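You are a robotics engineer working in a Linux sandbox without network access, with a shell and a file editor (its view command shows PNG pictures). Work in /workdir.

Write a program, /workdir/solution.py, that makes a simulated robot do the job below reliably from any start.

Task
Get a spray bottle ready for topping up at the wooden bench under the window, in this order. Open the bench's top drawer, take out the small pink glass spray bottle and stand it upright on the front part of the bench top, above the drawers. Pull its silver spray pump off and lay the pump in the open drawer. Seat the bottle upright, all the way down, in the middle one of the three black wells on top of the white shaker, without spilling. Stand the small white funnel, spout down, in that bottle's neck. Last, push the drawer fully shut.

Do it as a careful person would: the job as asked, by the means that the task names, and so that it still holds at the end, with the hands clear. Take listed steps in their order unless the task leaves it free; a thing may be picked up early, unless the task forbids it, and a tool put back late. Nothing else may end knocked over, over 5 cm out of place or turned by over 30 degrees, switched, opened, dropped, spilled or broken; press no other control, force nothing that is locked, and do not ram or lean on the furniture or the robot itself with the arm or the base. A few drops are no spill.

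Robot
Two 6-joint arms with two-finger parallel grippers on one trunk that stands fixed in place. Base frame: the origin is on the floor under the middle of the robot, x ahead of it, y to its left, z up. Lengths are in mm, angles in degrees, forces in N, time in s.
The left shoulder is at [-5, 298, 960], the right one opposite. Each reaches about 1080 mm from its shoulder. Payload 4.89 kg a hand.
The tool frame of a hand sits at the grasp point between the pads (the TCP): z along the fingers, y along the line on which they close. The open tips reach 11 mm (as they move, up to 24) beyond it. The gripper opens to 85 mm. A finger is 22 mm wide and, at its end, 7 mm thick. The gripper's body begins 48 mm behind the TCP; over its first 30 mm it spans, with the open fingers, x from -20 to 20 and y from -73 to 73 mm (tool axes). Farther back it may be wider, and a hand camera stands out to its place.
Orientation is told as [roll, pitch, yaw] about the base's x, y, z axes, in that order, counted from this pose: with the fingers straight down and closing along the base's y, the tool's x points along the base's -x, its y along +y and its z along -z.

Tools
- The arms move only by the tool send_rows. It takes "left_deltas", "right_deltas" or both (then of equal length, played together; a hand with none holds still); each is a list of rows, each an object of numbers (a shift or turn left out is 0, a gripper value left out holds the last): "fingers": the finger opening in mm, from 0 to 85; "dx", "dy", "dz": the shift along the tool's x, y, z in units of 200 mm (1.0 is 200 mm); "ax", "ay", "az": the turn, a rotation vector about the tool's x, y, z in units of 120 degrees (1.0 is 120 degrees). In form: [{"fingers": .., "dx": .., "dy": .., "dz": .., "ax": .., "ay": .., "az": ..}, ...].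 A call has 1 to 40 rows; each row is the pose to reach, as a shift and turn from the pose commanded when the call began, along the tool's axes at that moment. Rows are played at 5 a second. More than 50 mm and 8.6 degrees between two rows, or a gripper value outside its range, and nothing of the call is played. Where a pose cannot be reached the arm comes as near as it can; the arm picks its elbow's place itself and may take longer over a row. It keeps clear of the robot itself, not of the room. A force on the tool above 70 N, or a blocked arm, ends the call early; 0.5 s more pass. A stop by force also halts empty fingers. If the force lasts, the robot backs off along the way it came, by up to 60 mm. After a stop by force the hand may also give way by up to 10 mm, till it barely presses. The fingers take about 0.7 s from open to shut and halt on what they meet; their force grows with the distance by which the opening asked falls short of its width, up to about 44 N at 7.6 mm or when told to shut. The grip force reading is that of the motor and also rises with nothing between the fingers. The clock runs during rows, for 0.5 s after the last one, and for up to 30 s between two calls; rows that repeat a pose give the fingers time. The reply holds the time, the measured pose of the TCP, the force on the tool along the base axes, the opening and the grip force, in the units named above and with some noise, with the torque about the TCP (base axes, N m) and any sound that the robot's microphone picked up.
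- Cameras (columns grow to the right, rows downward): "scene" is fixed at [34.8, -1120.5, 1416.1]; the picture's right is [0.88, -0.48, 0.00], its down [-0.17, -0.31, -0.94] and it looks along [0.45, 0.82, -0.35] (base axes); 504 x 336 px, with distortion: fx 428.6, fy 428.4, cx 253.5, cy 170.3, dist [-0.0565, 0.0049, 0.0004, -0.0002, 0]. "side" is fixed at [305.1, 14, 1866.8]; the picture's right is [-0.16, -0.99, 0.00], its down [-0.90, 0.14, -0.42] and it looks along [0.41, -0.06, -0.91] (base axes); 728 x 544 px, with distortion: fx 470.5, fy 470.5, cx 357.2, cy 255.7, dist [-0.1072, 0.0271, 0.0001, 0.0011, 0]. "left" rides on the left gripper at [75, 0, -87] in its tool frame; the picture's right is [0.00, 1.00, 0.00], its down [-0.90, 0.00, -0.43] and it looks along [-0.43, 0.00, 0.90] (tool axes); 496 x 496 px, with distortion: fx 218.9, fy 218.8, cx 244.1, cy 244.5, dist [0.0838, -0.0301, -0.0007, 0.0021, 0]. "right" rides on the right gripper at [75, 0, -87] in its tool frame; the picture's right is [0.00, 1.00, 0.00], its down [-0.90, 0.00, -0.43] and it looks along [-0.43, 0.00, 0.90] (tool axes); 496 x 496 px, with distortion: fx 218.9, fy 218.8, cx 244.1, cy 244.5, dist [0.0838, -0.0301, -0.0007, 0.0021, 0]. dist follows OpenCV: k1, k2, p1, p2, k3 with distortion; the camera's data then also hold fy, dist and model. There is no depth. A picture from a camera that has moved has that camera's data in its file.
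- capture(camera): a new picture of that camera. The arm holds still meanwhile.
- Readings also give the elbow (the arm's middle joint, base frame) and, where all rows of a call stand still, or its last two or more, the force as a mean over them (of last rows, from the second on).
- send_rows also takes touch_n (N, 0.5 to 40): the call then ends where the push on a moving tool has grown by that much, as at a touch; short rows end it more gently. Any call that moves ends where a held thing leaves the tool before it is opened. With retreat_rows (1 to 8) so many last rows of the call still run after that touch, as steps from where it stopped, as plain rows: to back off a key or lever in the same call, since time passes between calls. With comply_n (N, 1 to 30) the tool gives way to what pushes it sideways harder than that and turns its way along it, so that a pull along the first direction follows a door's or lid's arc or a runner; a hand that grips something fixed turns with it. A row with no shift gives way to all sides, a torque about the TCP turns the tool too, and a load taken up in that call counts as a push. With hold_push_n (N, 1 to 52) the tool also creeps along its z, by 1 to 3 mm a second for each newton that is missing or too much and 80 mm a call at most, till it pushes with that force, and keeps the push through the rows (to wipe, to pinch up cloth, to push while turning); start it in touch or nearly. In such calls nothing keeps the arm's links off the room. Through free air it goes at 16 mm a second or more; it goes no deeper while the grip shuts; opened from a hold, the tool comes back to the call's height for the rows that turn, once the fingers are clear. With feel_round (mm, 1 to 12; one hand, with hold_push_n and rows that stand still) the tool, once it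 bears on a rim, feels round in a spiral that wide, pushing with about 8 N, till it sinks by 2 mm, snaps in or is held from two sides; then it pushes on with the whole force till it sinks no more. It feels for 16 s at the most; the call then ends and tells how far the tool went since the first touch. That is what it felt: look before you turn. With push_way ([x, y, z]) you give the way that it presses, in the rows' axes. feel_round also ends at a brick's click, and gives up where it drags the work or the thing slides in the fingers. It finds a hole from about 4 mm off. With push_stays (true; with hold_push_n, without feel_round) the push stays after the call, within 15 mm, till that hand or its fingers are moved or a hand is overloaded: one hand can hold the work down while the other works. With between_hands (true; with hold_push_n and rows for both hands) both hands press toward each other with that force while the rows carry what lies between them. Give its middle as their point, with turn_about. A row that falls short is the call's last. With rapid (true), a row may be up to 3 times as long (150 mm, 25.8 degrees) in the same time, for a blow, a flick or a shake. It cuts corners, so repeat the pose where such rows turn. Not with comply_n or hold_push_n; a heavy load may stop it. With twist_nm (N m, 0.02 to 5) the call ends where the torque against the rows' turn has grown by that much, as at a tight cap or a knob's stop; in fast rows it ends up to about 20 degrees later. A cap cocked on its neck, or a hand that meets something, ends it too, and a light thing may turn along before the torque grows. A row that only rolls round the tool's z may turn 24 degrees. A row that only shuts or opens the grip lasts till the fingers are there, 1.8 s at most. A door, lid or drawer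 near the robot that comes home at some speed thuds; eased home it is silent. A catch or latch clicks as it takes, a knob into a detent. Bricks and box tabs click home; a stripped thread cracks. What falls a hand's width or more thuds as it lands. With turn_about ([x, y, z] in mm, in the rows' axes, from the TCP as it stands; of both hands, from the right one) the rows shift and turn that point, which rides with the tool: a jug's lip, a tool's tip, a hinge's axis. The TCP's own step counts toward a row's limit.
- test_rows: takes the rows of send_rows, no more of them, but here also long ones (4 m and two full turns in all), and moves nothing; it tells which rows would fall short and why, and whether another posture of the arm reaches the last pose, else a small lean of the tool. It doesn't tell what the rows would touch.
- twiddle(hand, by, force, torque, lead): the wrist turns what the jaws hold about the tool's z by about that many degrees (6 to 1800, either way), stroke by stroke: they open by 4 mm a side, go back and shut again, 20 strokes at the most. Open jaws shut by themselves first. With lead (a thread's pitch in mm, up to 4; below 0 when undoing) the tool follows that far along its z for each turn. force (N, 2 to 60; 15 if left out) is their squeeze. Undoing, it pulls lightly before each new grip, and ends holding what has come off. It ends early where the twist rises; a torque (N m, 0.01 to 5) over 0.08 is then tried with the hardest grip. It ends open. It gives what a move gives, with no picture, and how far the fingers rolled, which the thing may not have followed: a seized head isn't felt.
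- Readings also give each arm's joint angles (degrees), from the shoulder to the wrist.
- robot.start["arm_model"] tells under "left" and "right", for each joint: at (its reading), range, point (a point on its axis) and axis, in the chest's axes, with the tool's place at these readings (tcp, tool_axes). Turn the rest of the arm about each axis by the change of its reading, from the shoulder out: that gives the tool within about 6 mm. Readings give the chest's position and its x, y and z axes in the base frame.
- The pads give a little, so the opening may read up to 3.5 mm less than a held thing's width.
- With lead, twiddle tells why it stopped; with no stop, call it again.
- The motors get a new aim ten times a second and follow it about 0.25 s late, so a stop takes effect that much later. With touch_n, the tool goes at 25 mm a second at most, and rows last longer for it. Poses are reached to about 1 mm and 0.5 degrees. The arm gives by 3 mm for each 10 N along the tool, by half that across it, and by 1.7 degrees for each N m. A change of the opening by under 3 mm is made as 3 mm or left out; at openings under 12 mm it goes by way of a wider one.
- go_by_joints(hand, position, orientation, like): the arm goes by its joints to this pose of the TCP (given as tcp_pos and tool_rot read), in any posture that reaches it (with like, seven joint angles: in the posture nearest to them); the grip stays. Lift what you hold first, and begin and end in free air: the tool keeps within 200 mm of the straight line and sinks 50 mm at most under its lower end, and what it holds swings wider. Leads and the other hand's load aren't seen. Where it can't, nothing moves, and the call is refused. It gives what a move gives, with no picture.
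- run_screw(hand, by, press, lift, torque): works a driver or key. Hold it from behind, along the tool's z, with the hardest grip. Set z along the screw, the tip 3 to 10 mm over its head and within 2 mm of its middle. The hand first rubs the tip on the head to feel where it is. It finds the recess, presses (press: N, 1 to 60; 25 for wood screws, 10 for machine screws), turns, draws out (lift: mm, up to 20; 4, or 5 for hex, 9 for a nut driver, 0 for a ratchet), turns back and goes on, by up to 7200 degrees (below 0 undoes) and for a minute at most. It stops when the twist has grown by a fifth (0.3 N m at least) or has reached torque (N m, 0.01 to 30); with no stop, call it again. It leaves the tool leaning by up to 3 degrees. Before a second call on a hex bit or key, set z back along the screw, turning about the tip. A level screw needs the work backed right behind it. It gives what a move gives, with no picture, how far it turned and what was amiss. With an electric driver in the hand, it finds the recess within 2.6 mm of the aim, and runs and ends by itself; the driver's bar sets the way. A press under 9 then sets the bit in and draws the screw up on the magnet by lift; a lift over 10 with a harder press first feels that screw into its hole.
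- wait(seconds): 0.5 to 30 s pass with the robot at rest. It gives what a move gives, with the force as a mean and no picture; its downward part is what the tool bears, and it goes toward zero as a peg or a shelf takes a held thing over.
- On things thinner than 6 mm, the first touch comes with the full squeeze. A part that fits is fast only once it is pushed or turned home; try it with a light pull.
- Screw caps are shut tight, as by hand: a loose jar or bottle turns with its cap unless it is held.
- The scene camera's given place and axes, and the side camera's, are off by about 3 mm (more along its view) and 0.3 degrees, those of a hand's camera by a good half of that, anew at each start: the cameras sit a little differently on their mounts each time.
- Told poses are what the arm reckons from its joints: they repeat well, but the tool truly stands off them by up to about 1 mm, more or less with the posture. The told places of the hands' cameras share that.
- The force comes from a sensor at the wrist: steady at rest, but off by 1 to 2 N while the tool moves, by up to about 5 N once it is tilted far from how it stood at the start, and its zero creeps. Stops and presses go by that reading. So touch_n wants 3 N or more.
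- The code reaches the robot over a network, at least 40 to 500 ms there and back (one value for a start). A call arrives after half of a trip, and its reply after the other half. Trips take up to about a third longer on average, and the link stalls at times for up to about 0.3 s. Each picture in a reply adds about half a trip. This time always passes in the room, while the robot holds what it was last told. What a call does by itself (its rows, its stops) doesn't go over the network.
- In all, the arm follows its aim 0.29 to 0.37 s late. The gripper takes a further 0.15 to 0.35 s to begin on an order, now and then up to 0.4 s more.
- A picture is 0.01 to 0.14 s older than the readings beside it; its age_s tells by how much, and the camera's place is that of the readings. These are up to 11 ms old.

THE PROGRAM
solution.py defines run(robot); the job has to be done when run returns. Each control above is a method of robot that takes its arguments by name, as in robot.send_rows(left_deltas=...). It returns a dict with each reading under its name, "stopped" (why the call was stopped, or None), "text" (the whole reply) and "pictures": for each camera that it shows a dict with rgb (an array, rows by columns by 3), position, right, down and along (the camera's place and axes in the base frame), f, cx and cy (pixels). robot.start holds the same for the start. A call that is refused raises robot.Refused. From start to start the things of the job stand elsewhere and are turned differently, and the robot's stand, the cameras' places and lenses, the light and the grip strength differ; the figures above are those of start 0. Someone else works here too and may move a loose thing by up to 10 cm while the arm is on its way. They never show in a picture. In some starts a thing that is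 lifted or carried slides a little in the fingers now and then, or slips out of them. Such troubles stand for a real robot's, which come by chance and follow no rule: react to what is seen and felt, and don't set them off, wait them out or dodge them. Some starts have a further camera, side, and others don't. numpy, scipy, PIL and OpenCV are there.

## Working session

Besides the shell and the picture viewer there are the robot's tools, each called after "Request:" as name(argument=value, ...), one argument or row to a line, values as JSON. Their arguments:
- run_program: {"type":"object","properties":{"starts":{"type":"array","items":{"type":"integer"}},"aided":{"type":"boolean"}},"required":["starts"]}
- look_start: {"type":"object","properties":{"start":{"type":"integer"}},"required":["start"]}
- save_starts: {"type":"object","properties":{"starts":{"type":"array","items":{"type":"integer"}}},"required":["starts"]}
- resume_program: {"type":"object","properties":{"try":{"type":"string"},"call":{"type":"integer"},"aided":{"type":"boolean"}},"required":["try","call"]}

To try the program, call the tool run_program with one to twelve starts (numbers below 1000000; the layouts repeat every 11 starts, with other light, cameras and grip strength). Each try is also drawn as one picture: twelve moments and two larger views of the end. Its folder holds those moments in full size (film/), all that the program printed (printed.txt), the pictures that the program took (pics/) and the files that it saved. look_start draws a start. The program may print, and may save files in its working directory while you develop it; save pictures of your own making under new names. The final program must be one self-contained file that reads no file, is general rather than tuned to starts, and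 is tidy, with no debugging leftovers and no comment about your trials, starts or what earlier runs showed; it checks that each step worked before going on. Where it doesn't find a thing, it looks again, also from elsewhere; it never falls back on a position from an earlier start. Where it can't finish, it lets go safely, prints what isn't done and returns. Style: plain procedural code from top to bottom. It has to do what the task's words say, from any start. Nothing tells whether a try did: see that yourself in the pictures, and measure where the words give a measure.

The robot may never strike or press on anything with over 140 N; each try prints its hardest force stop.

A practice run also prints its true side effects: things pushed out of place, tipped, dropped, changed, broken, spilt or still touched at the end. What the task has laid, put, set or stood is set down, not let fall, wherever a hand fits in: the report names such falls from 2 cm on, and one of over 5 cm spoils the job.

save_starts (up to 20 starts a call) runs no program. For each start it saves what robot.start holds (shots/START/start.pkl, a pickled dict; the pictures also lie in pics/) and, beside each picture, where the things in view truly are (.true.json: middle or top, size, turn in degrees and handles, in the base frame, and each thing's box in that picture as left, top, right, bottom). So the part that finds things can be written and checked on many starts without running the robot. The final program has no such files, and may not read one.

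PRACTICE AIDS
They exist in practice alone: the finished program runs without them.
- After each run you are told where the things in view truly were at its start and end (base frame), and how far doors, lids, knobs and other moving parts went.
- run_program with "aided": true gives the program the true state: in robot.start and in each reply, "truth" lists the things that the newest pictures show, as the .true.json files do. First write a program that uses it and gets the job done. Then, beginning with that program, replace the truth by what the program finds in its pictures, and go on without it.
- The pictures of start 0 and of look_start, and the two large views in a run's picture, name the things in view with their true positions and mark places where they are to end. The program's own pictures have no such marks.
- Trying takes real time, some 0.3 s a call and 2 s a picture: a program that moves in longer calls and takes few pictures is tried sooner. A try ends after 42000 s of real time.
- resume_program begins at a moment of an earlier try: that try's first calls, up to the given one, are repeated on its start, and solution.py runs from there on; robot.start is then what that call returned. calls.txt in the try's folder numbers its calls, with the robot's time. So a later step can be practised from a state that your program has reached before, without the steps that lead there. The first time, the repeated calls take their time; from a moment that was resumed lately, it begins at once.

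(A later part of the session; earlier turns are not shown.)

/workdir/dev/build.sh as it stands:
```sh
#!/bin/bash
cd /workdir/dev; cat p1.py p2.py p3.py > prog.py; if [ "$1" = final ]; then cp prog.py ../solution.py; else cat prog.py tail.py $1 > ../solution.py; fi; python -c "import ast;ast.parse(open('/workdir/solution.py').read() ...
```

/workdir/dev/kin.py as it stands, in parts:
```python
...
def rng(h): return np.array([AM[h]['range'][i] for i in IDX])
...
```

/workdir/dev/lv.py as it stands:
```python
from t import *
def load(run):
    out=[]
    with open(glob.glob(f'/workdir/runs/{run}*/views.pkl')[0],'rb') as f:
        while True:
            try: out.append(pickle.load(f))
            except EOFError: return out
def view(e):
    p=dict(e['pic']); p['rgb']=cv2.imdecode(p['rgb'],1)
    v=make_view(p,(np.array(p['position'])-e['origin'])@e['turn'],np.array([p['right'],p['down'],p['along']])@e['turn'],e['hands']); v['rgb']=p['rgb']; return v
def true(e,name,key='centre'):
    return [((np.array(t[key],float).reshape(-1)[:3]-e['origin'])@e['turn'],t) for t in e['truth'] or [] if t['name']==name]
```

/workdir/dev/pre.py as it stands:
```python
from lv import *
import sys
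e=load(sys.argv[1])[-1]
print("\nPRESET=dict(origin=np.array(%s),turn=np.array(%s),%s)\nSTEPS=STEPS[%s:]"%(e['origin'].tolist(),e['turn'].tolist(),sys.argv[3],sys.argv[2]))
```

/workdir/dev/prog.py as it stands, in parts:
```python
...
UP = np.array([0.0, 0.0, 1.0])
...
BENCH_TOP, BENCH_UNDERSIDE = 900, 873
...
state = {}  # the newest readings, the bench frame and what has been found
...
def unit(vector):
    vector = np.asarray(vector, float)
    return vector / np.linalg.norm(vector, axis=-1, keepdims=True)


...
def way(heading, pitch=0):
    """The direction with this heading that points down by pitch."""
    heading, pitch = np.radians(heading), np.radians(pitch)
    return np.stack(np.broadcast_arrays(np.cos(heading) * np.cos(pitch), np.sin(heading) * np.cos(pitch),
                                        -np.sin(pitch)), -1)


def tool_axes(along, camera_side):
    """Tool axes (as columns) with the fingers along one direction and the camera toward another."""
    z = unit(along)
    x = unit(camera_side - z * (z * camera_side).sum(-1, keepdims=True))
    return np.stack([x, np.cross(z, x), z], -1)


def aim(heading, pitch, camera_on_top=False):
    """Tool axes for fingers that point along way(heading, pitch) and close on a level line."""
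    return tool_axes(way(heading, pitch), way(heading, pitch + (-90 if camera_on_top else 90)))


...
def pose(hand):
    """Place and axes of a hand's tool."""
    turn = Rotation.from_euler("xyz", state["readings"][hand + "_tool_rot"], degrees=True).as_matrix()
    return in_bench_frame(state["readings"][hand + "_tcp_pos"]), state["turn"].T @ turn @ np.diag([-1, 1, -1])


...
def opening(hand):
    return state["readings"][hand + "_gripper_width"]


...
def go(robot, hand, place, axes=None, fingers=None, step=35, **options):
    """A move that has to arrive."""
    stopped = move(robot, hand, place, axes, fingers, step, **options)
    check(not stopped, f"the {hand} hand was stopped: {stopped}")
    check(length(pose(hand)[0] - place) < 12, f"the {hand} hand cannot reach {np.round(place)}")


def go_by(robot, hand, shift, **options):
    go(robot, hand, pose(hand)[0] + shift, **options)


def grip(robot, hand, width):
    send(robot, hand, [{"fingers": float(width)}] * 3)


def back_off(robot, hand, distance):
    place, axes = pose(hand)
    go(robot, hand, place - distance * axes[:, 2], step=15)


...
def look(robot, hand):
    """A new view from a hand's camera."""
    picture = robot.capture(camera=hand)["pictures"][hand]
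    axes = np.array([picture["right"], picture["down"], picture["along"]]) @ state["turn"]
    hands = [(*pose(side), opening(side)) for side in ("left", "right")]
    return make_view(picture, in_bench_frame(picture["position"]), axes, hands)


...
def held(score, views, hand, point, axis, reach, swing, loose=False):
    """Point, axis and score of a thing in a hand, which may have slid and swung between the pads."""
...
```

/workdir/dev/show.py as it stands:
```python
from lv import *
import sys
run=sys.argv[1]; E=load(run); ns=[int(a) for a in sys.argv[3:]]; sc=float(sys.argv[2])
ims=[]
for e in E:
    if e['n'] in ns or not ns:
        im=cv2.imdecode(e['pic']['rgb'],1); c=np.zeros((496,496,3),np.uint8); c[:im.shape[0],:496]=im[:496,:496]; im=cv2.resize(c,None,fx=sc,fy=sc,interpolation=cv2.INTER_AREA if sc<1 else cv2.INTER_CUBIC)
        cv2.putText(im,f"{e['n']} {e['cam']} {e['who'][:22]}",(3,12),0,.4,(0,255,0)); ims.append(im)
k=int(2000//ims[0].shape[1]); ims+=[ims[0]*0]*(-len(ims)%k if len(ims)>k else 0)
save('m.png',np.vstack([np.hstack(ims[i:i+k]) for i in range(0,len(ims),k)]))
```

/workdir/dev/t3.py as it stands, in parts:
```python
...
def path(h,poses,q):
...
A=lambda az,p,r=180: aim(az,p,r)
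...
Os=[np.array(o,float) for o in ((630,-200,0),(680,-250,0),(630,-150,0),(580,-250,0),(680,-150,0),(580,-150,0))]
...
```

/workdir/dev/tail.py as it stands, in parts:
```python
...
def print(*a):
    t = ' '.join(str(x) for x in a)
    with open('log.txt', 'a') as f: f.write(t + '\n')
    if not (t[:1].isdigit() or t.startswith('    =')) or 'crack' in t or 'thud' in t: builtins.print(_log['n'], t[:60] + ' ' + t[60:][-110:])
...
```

```bash
cd /workdir/runs; cut -c1-200 016_start9/log.txt
```

```text
1 grip<exp l t251.5 [ 41.8 394.6 954.4] F[ 0.1 -1.5 -1.1] w14.4/0.0
2 grip<exp l t253.4 [ 41.8 394.6 954.4] F[ 0.  -1.1 -1. ] w7.6/10.1
3 exp l t255.8 [  41.3  394.8 1024.8] F[ 0.5 -1.1 -1.3] w7.6/10.3
4 exp l t258.6 [  49.5  259.5 1039.1] F[-0.2 -0.4  0.1] w7.6/10.5
5 exp l t263.2 [  84.7  233.9 1025.2] F[2.8 3.5 2.3] w7.6/10.2
6 exp l t264.7 [ 85.3 213.1 995.3] F[3.  3.5 2.6] w7.6/10.5
7 exp r t268.9 [  54.    30.9 1133.8] F[-1.3 -1.7  0.3] w70.6/0.1 other F[3.3 3.5 2.2] w7.6/10.1
8 exp r t271.1 [  84.6  105.  1037.7] F[-1.5 -2.8  0. ] w70.6/0.0 other F[3.2 3.5 2.6] w7.6/10.5
9 exp PIC left flacon [ 289.4   89.8 1021. ] y179.0 t0 | funnel [ 85.7 185.3 985. ] y65.0 t82
10 exp PIC right flacon [ 289.4   89.8 1021. ] y179.0 t0 | funnel [ 85.7 185.3 985. ] y65.0 t82
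    = best_fit held<exp [ 5.4 -1.  -3.5  0.  -4.   0. ] score 0.70 (0.1s)
    = held exp [ 86.  161.5 987.6] axis [-0.002, 0.98, 0.198] score 0.70 (0.1s)
11 exp r t273.3 [  85.5  137.6 1005. ] F[-2.  -2.7  0.6] w62.3/0.0 other F[3.3 3.5 2.4] w7.6/10.6
12 exp r t275.5 [ 85.6 162.  988.5] F[-1.5 -3.4 -0.1] w62.3/0.1 other F[3.3 3.6 2.5] w7.6/10.6
13 grip<exp r t277.2 [ 85.6 162.  988.5] F[-1.5 -3.8 -0.2] w54.4/0.1 other F[3.4 3.5 2.5] w7.6/10.5
14 grip<exp r t279.0 [ 85.6 162.  988.5] F[-1.3 -3.5 -0.2] w50.4/0.0 other F[3.5 3.6 2.6] w7.6/10.9
15 grip<exp r t280.8 [ 85.6 161.9 988.5] F[-1.4 -3.6 -0.3] w46.8/2.4 other F[3.3 3.7 2.5] w7.6/10.4 >> ['stopped in row 3 (right hand): the held thing left the tool; the commanded pose is now the meas
16 grip<exp r t282.6 [ 85.6 161.9 988.5] F[-1.6 -3.8 -0.1] w54.4/0.2 other F[3.2 3.8 2.6] w7.6/10.3
17 grip<exp r t284.5 [ 85.6 161.9 988.5] F[-1.6 -3.6  0. ] w48.2/0.1 other F[3.3 3.5 2.3] w7.6/10.2
18 grip<exp r t285.9 [ 85.7 161.9 988.5] F[-1.3 -3.9 -0.2] w45.7/2.4 other F[3.2 3.8 2.5] w7.2/8.9
19 grip<exp r t287.7 [ 85.7 161.9 988.5] F[-1.5 -4.  -0.2] w54.0/0.1 other F[3.6 3.8 2.5] w7.6/9.9
20 grip<exp r t289.3 [ 85.7 161.9 988.5] F[-1.4 -3.7 -0.1] w47.2/0.7 other F[3.3 3.3 2.7] w7.6/10.1
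21 grip<exp r t291.2 [ 85.7 161.6 988.7] F[-1.6 -3.5  0. ] w47.5/2.4 other F[3.3 3.5 2.7] w6.5/6.0 >> ['heard: crack', 'stopped in row 3 (right hand): the held thing left the tool; the commanded pose 
```

```bash
cd /workdir/dev; python pre.py 015_start9 0 "handle=np.array([-339.,0,798])" > preset.py; cat >> preset.py <<'E'
def exp(robot):
    mouth=np.array([44.0,396.6,900])
    grip(robot,'left',14); grip(robot,'left',5.5)
    place, axes = pose("left")
    mouth,axis=((mouth - place) @ axes) * (1, 0, 1), UP @ axes
    meeting, giving = np.array([85.0, 160.0, BENCH_TOP + 95]), aim(-90, 25, True)
    go_by(robot, "left", 70 * UP, step=15)
    go(robot, "left", (50, 260, 1040), aim(0, 90))
    go(robot, "left", meeting - giving @ mouth + (0, 20, 30), giving)
    go(robot, "left", meeting - giving @ mouth, giving)
    taking = tool_axes(way(90,28), np.array([-1.,0,0]))
    go(robot, "right", meeting + (-30, -130, 150), tool_axes(way(90,60), np.array([-1.,0,0])), 20)
    go(robot, "right", meeting - 70 * taking[:, 2] + 23 * UP, taking)
    views = [look(robot, "left"), look(robot, "right")]
    mouth, axis, value = held(funnel_score, views, "left", meeting, giving @ axis, 10, 20)
    out = unit(UP - axis*axis[2]); s,c=np.sin(np.radians(36)),np.cos(np.radians(36))
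    wall = c*axis - s*out; normal = c*out + s*axis
    taking = tool_axes(wall, np.array([-1.,0,0]))
    place = mouth + 23.5*out + (10-24)*wall - 1.3*normal
    go(robot, "right", place - 25 * wall, taking)
    go(robot, "right", place, taking, step=8)
    views = [look(robot, "left"), look(robot, "right")]
    for w in (13,1.5):
        grip(robot, "right", w)
    views = [look(robot, "left"), look(robot, "right")]
    grip(robot,'left',24)
    views = [look(robot, "left"), look(robot, "right")]
    back_off(robot,'left',40)
    grip(robot,'right',0)
    views = [look(robot, "left"), look(robot, "right")]
    builtins.print(state['readings']['right_joint angles'], opening('right'))
STEPS=(exp,)
E
./build.sh preset.py
```

```text
(no output)
```

Request:
resume_program(
  try="runs/015_start9",
  call=111,
  aided=true,
)

```text
start 9: the program ran to its end; ended at 288 s after 25 calls; force stops 0; side effects: small funnel is still touched; picture: runs/017_start9/film.png
truly, at the start (base frame, mm): top closure drawer middle [893.0, -250.0, 756.0], slid to 0.0 (shut 0.0, open 354.0); bottling bench front top [760.0, -120.0, 900.0], turned -90.0 degrees; shaker middle well top [970.0, -160.0, 984.0], turned -90.0 degrees; funnel middle [725.0, 148.0, 926.0], turned 41.0 degrees; laser engraver door middle [819.0, -641.0, 1039.0], turned to 0.0 degrees (shut 0.0, open 110.0); spray flacon middle [740.0, -370.0, 937.0], turned 180.0 degrees; spray pump middle [809.0, -423.0, 919.0], turned -90.0 degrees; laser engraver start button middle [805.0, -815.0, 1050.0], slid to -0.0 (shut 0.0, open 3.0); laser engraver power switch middle [806.0, -815.0, 995.0], turned to -10.0 degrees (shut -10.0, open 10.0)
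truly, at the end (base frame, mm): top closure drawer middle [576.0, -250.0, 756.0], slid to 316.8 (shut 0.0, open 354.0); spray flacon middle [968.0, -161.0, 1021.0], turned 179.0 degrees; bottling bench front top [760.0, -120.0, 900.0], turned -90.0 degrees; top closure drawer inside top [560.0, -250.0, 717.0], turned -90.0 degrees; shaker middle well top [970.0, -160.0, 984.0], turned -90.0 degrees; funnel middle [764.0, -68.0, 992.0], turned 77.0 degrees; shaker speed dial middle [850.0, -235.0, 938.0], turned to 0.0 degrees (shut 0.0, open 180.0); shaker tray middle [970.0, -160.0, 997.0], slid to -0.0 (shut 0.0, open 12.0); piston filler dose dial middle [950.0, 125.0, 985.0], turned to 90.0 degrees (shut 0.0, open 180.0); shaker middle [970.0, -160.0, 935.0], turned -90.0 degrees; piston filler middle [930.0, 170.0, 1060.0], turned -90.0 degrees; spray flacon middle [740.0, -370.0, 937.0], turned 180.0 degrees; spray flacon middle [740.0, 300.0, 937.0], turned 180.0 degrees; spray pump middle [809.0, -423.0, 919.0], turned -90.0 degrees; spare cap middle [598.0, -130.0, 731.0], turned 180.0 degrees; spare cap middle [599.0, -71.0, 731.0], turned 180.0 degrees
truly, parts that move: top closure drawer slides from 0 (shut) to 354 (open) mm: 0 at the start, 0 to 316.8 on the way, 316.8 at the end; laser engraver door turns from 0 (shut) to 110 (open) degrees: 0 at the start, 0 to 0 on the way, 0 at the end; laser engraver start button slides from 0 (shut) to 3 (open) mm: -0 at the start, -0 to -0 on the way, -0 at the end; laser engraver power switch turns from -10 (shut) to 10 (open) degrees: -10 at the start, -10 to -10 on the way, -10 at the end; piston filler dose dial turns from 0 (shut) to 180 (open) degrees: 90 at the start, 90 to 90 on the way, 90 at the end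; air rinser valve plate slides from 0 (shut) to 5 (open) mm: -0 at the start, -0 to -0 on the way, -0 at the end; piston filler lever turns from 0 (shut) to 65 (open) degrees: -0 at the start, -0 to -0 on the way, -0 at the end; shaker tray slides from 0 (shut) to 12 (open) mm: -0 at the start, -0 to -0 on the way, -0 at the end
[-2.8, 34.5, 0.0, 79.2, 107.9, 29.1, -6.6] 5.0
```

```bash
cd /workdir/dev; cut -c1-200 ../runs/017_start9/log.txt | tail -22; python show.py 017_start9 1
```

```text
6 exp l t264.7 [  85.2  212.9 1004.9] F[3.  3.6 2.6] w7.6/10.5
7 exp r t268.9 [  53.9   31.  1143.4] F[-1.3 -1.8  0.6] w20.2/0.1 other F[3.2 3.7 2.3] w7.6/10.1
8 exp r t271.3 [  85.2   97.8 1051.3] F[-1.8 -3.1  0.1] w20.2/0.0 other F[3.1 3.8 2.5] w7.6/10.5
9 exp PIC left flacon [ 289.4   89.8 1021. ] y179.0 t0 | funnel [ 85.7 185.3 995. ] y65.0 t83
10 exp PIC right flacon [ 289.4   89.8 1021. ] y179.0 t0 | funnel [ 85.7 185.3 995. ] y65.0 t83
    = best_fit held<exp [1.5 0.5 0.5 0.  0.2 0. ] score 0.71 (0.1s)
    = held exp [ 84.5 158.9 996.4] axis [-0.002, 0.992, 0.124] score 0.71 (0.1s)
11 exp r t273.4 [  84.   121.4 1037.8] F[-1.9 -3.2  0.3] w20.2/0.0 other F[3.  3.4 2.5] w7.6/10.6
12 exp r t275.6 [  84.9  143.3 1025.3] F[-1.7 -3.6 -0.5] w20.2/0.1 other F[3.1 3.5 2.4] w7.6/10.4
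13 exp PIC left flacon [ 289.4   89.8 1021. ] y179.0 t0 | funnel [ 85.7 185.3 995. ] y65.0 t83
14 exp PIC right flacon [ 289.4   89.8 1021. ] y179.0 t0 | funnel [ 85.7 185.3 995. ] y65.0 t83
15 grip<exp r t277.9 [  84.9  143.3 1025.4] F[-1.5 -3.7 -0.2] w13.0/0.1 other F[3.2 3.4 2.4] w7.6/10.8
16 grip<exp r t279.9 [  84.9  143.4 1025.8] F[-1.7 -3.2  1.7] w5.0/39.8 other F[3.2 2.7 0.9] w7.6/10.3
17 exp PIC left flacon [ 289.4   89.8 1021. ] y179.0 t0 | funnel [ 85.7 185.3 994. ] y83.0 t83
18 exp PIC right flacon [ 289.4   89.8 1021. ] y179.0 t0 | funnel [ 85.7 185.3 994. ] y83.0 t83
19 grip<exp l t282.7 [  85.2  212.7 1004.6] F[3.1 3.4 2.6] w24.1/0.1 other F[-2.4 -3.8  0.2] w5.0/39.9
20 exp PIC left flacon [ 289.4   89.8 1021. ] y179.0 t0 | funnel [ 85.7 183.3 992. ] y78.0 t86
21 exp PIC right flacon [ 289.4   89.8 1021. ] y179.0 t0 | funnel [ 85.7 183.3 992. ] y78.0 t86
22 back_off<exp l t285.4 [  84.9  249.  1021.9] F[3.4 3.3 2.4] w24.1/0.1 other F[-2.1 -4.1  0.3] w5.0/39.9
23 grip<exp r t286.8 [  84.9  143.2 1025.4] F[-2.2 -3.7  0. ] w5.0/40.4 other F[3.  3.  2.4] w24.1/0.1
24 exp PIC left flacon [ 289.4   89.8 1021. ] y179.0 t0 | funnel [ 85.7 183.3 992. ] y77.0 t86
25 exp PIC right flacon [ 289.4   89.8 1021. ] y179.0 t0 | funnel [ 85.7 183.3 992. ] y77.0 t87
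```

View /workdir/dev/m.png

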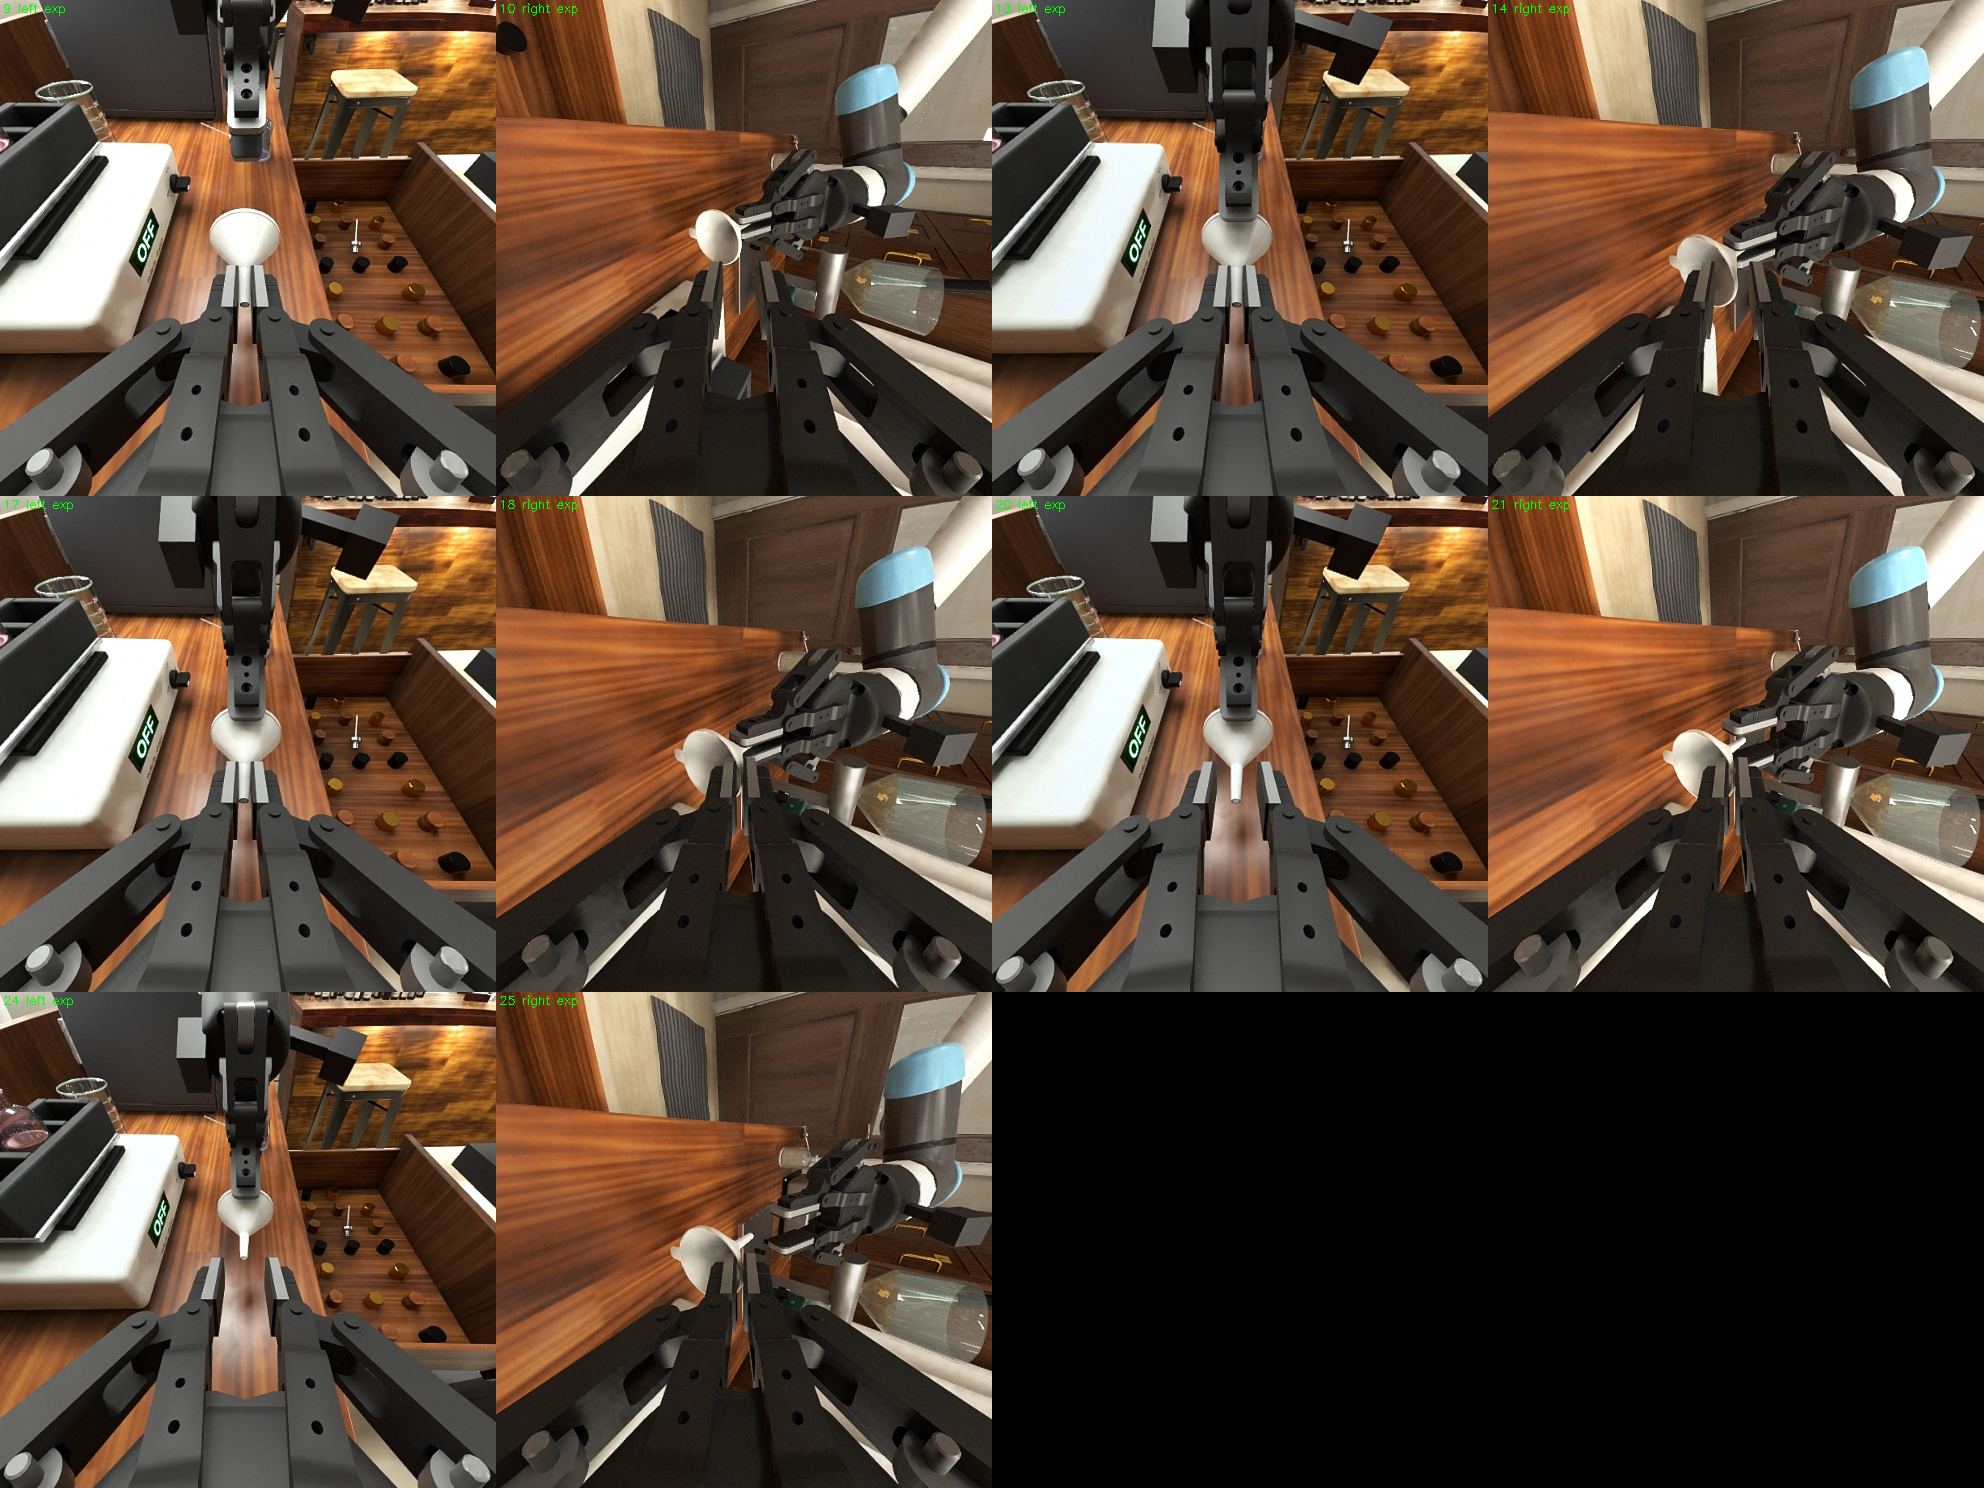

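```bash
cd /workdir/dev; cat > t4.py <<'E'
from t3 import *
import prog as P
print(rng('right').tolist(), rng('left').tolist())
way,tool_axes=P.way,P.tool_axes
for O in Os[1],Os[3],Os[4]:
    print('O',O)
    for side in (-1,1):
        X=np.array([side,0,0.])
        for h in (-15,0,15,30):
            cam=way(h-90*side); Q=tool_axes(way(h,54),cam); T=O+[290,90,1058+52+16]-23*way(h)-14*Q[:,2]
            r=path('right',[(np.array([400,-560,1250.]),A(0,90)),(O+[55,30,1145],tool_axes(way(90,60),X)),(O+[85,143,1025],tool_axes(way(90,29),X)),(O+[85,143,1105],tool_axes(way(90,29),X)),(T-[140,0,0],Q),(T,Q),(T-[0,0,38],Q),(T-[0,0,38]-40*Q[:,2],Q)],qR)
            print('  side',side,'h',h,[r[i] for i in (2,5,7) if i<len(r)], r[-1] if isinstance(r[-1],str) else '',len(r))
E
python t4.py
```

```text
[[-170.0, 170.0], [-95.0, 112.0], [2.0, 164.0], [-66.0, 273.0], [-170.0, 170.0], [-175.0, 175.0]] [[-170.0, 170.0], [-95.0, 112.0], [2.0, 164.0], [-66.0, 273.0], [-170.0, 170.0], [-175.0, 175.0]]
O [ 680. -250.    0.]
  side -1 h -15 [[-3, 35, 79, 109, 29, -6], [13, 48, 37, 118, 106, 113], [14, 44, 44, 121, 106, 114]]  8
  side -1 h 0 [[-3, 35, 79, 109, 29, -6], [10, 44, 44, 124, 96, 98], [10, 40, 52, 128, 96, 98]]  8
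  side -1 h 15 [[-3, 35, 79, 109, 29, -6], [6, 43, 47, 125, 85, 83], [6, 39, 55, 129, 85, 83]]  8
  side -1 h 30 [[-3, 35, 79, 109, 29, -6], [3, 43, 45, 121, 74, 68], [2, 39, 53, 125, 74, 67]]  8
  side 1 h -15 [] LIM[-5, 24, 64, 86, 60, -185] 2
  side 1 h 0 [] LIM[-5, 24, 64, 86, 60, -185] 2
  side 1 h 15 [] LIM[-5, 24, 64, 86, 60, -185] 2
  side 1 h 30 [] LIM[-5, 24, 64, 86, 60, -185] 2
O [ 580. -250.    0.]
  side -1 h -15 [[-3, 22, 98, 115, 29, -6], [15, 32, 64, 128, 107, 115], [16, 29, 69, 130, 107, 115]]  8
  side -1 h 0 [[-3, 22, 98, 115, 29, -6], [11, 29, 70, 134, 96, 99], [11, 26, 75, 136, 97, 99]]  8
  side -1 h 15 [[-3, 22, 98, 115, 29, -6], [7, 27, 72, 135, 85, 84], [7, 24, 77, 137, 85, 83]]  8
  side -1 h 30 [[-3, 22, 98, 115, 29, -6], [3, 28, 71, 131, 75, 68], [2, 25, 76, 134, 74, 67]]  8
  side 1 h -15 [] LIM[-6, 10, 83, 90, 60, -186] 2
  side 1 h 0 [] LIM[-6, 10, 83, 90, 60, -186] 2
  side 1 h 15 [] LIM[-6, 10, 83, 90, 60, -186] 2
  side 1 h 30 [] LIM[-6, 10, 83, 90, 60, -186] 2
O [ 680. -150.    0.]
  side -1 h -15 [[5, 39, 76, 125, 29, 11], [19, 63, 7, 101, 109, 119], [20, 55, 25, 110, 110, 120]]  8
  side -1 h 0 [[5, 39, 76, 125, 29, 11], [17, 53, 28, 116, 100, 104], [17, 48, 39, 121, 100, 104]]  8
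  side -1 h 15 [[5, 39, 76, 125, 29, 11], [13, 50, 34, 120, 89, 89], [13, 45, 44, 125, 89, 89]]  8
  side -1 h 30 [[5, 39, 76, 125, 29, 11], [10, 50, 34, 118, 79, 74], [10, 45, 44, 123, 78, 73]]  8
  side 1 h -15 [] LIM[4, 27, 61, 90, 60, -176] 2
  side 1 h 0 [] LIM[4, 27, 61, 90, 60, -176] 2
  side 1 h 15 [] LIM[4, 27, 61, 90, 60, -176] 2
  side 1 h 30 [] LIM[4, 27, 61, 90, 60, -176] 2
```

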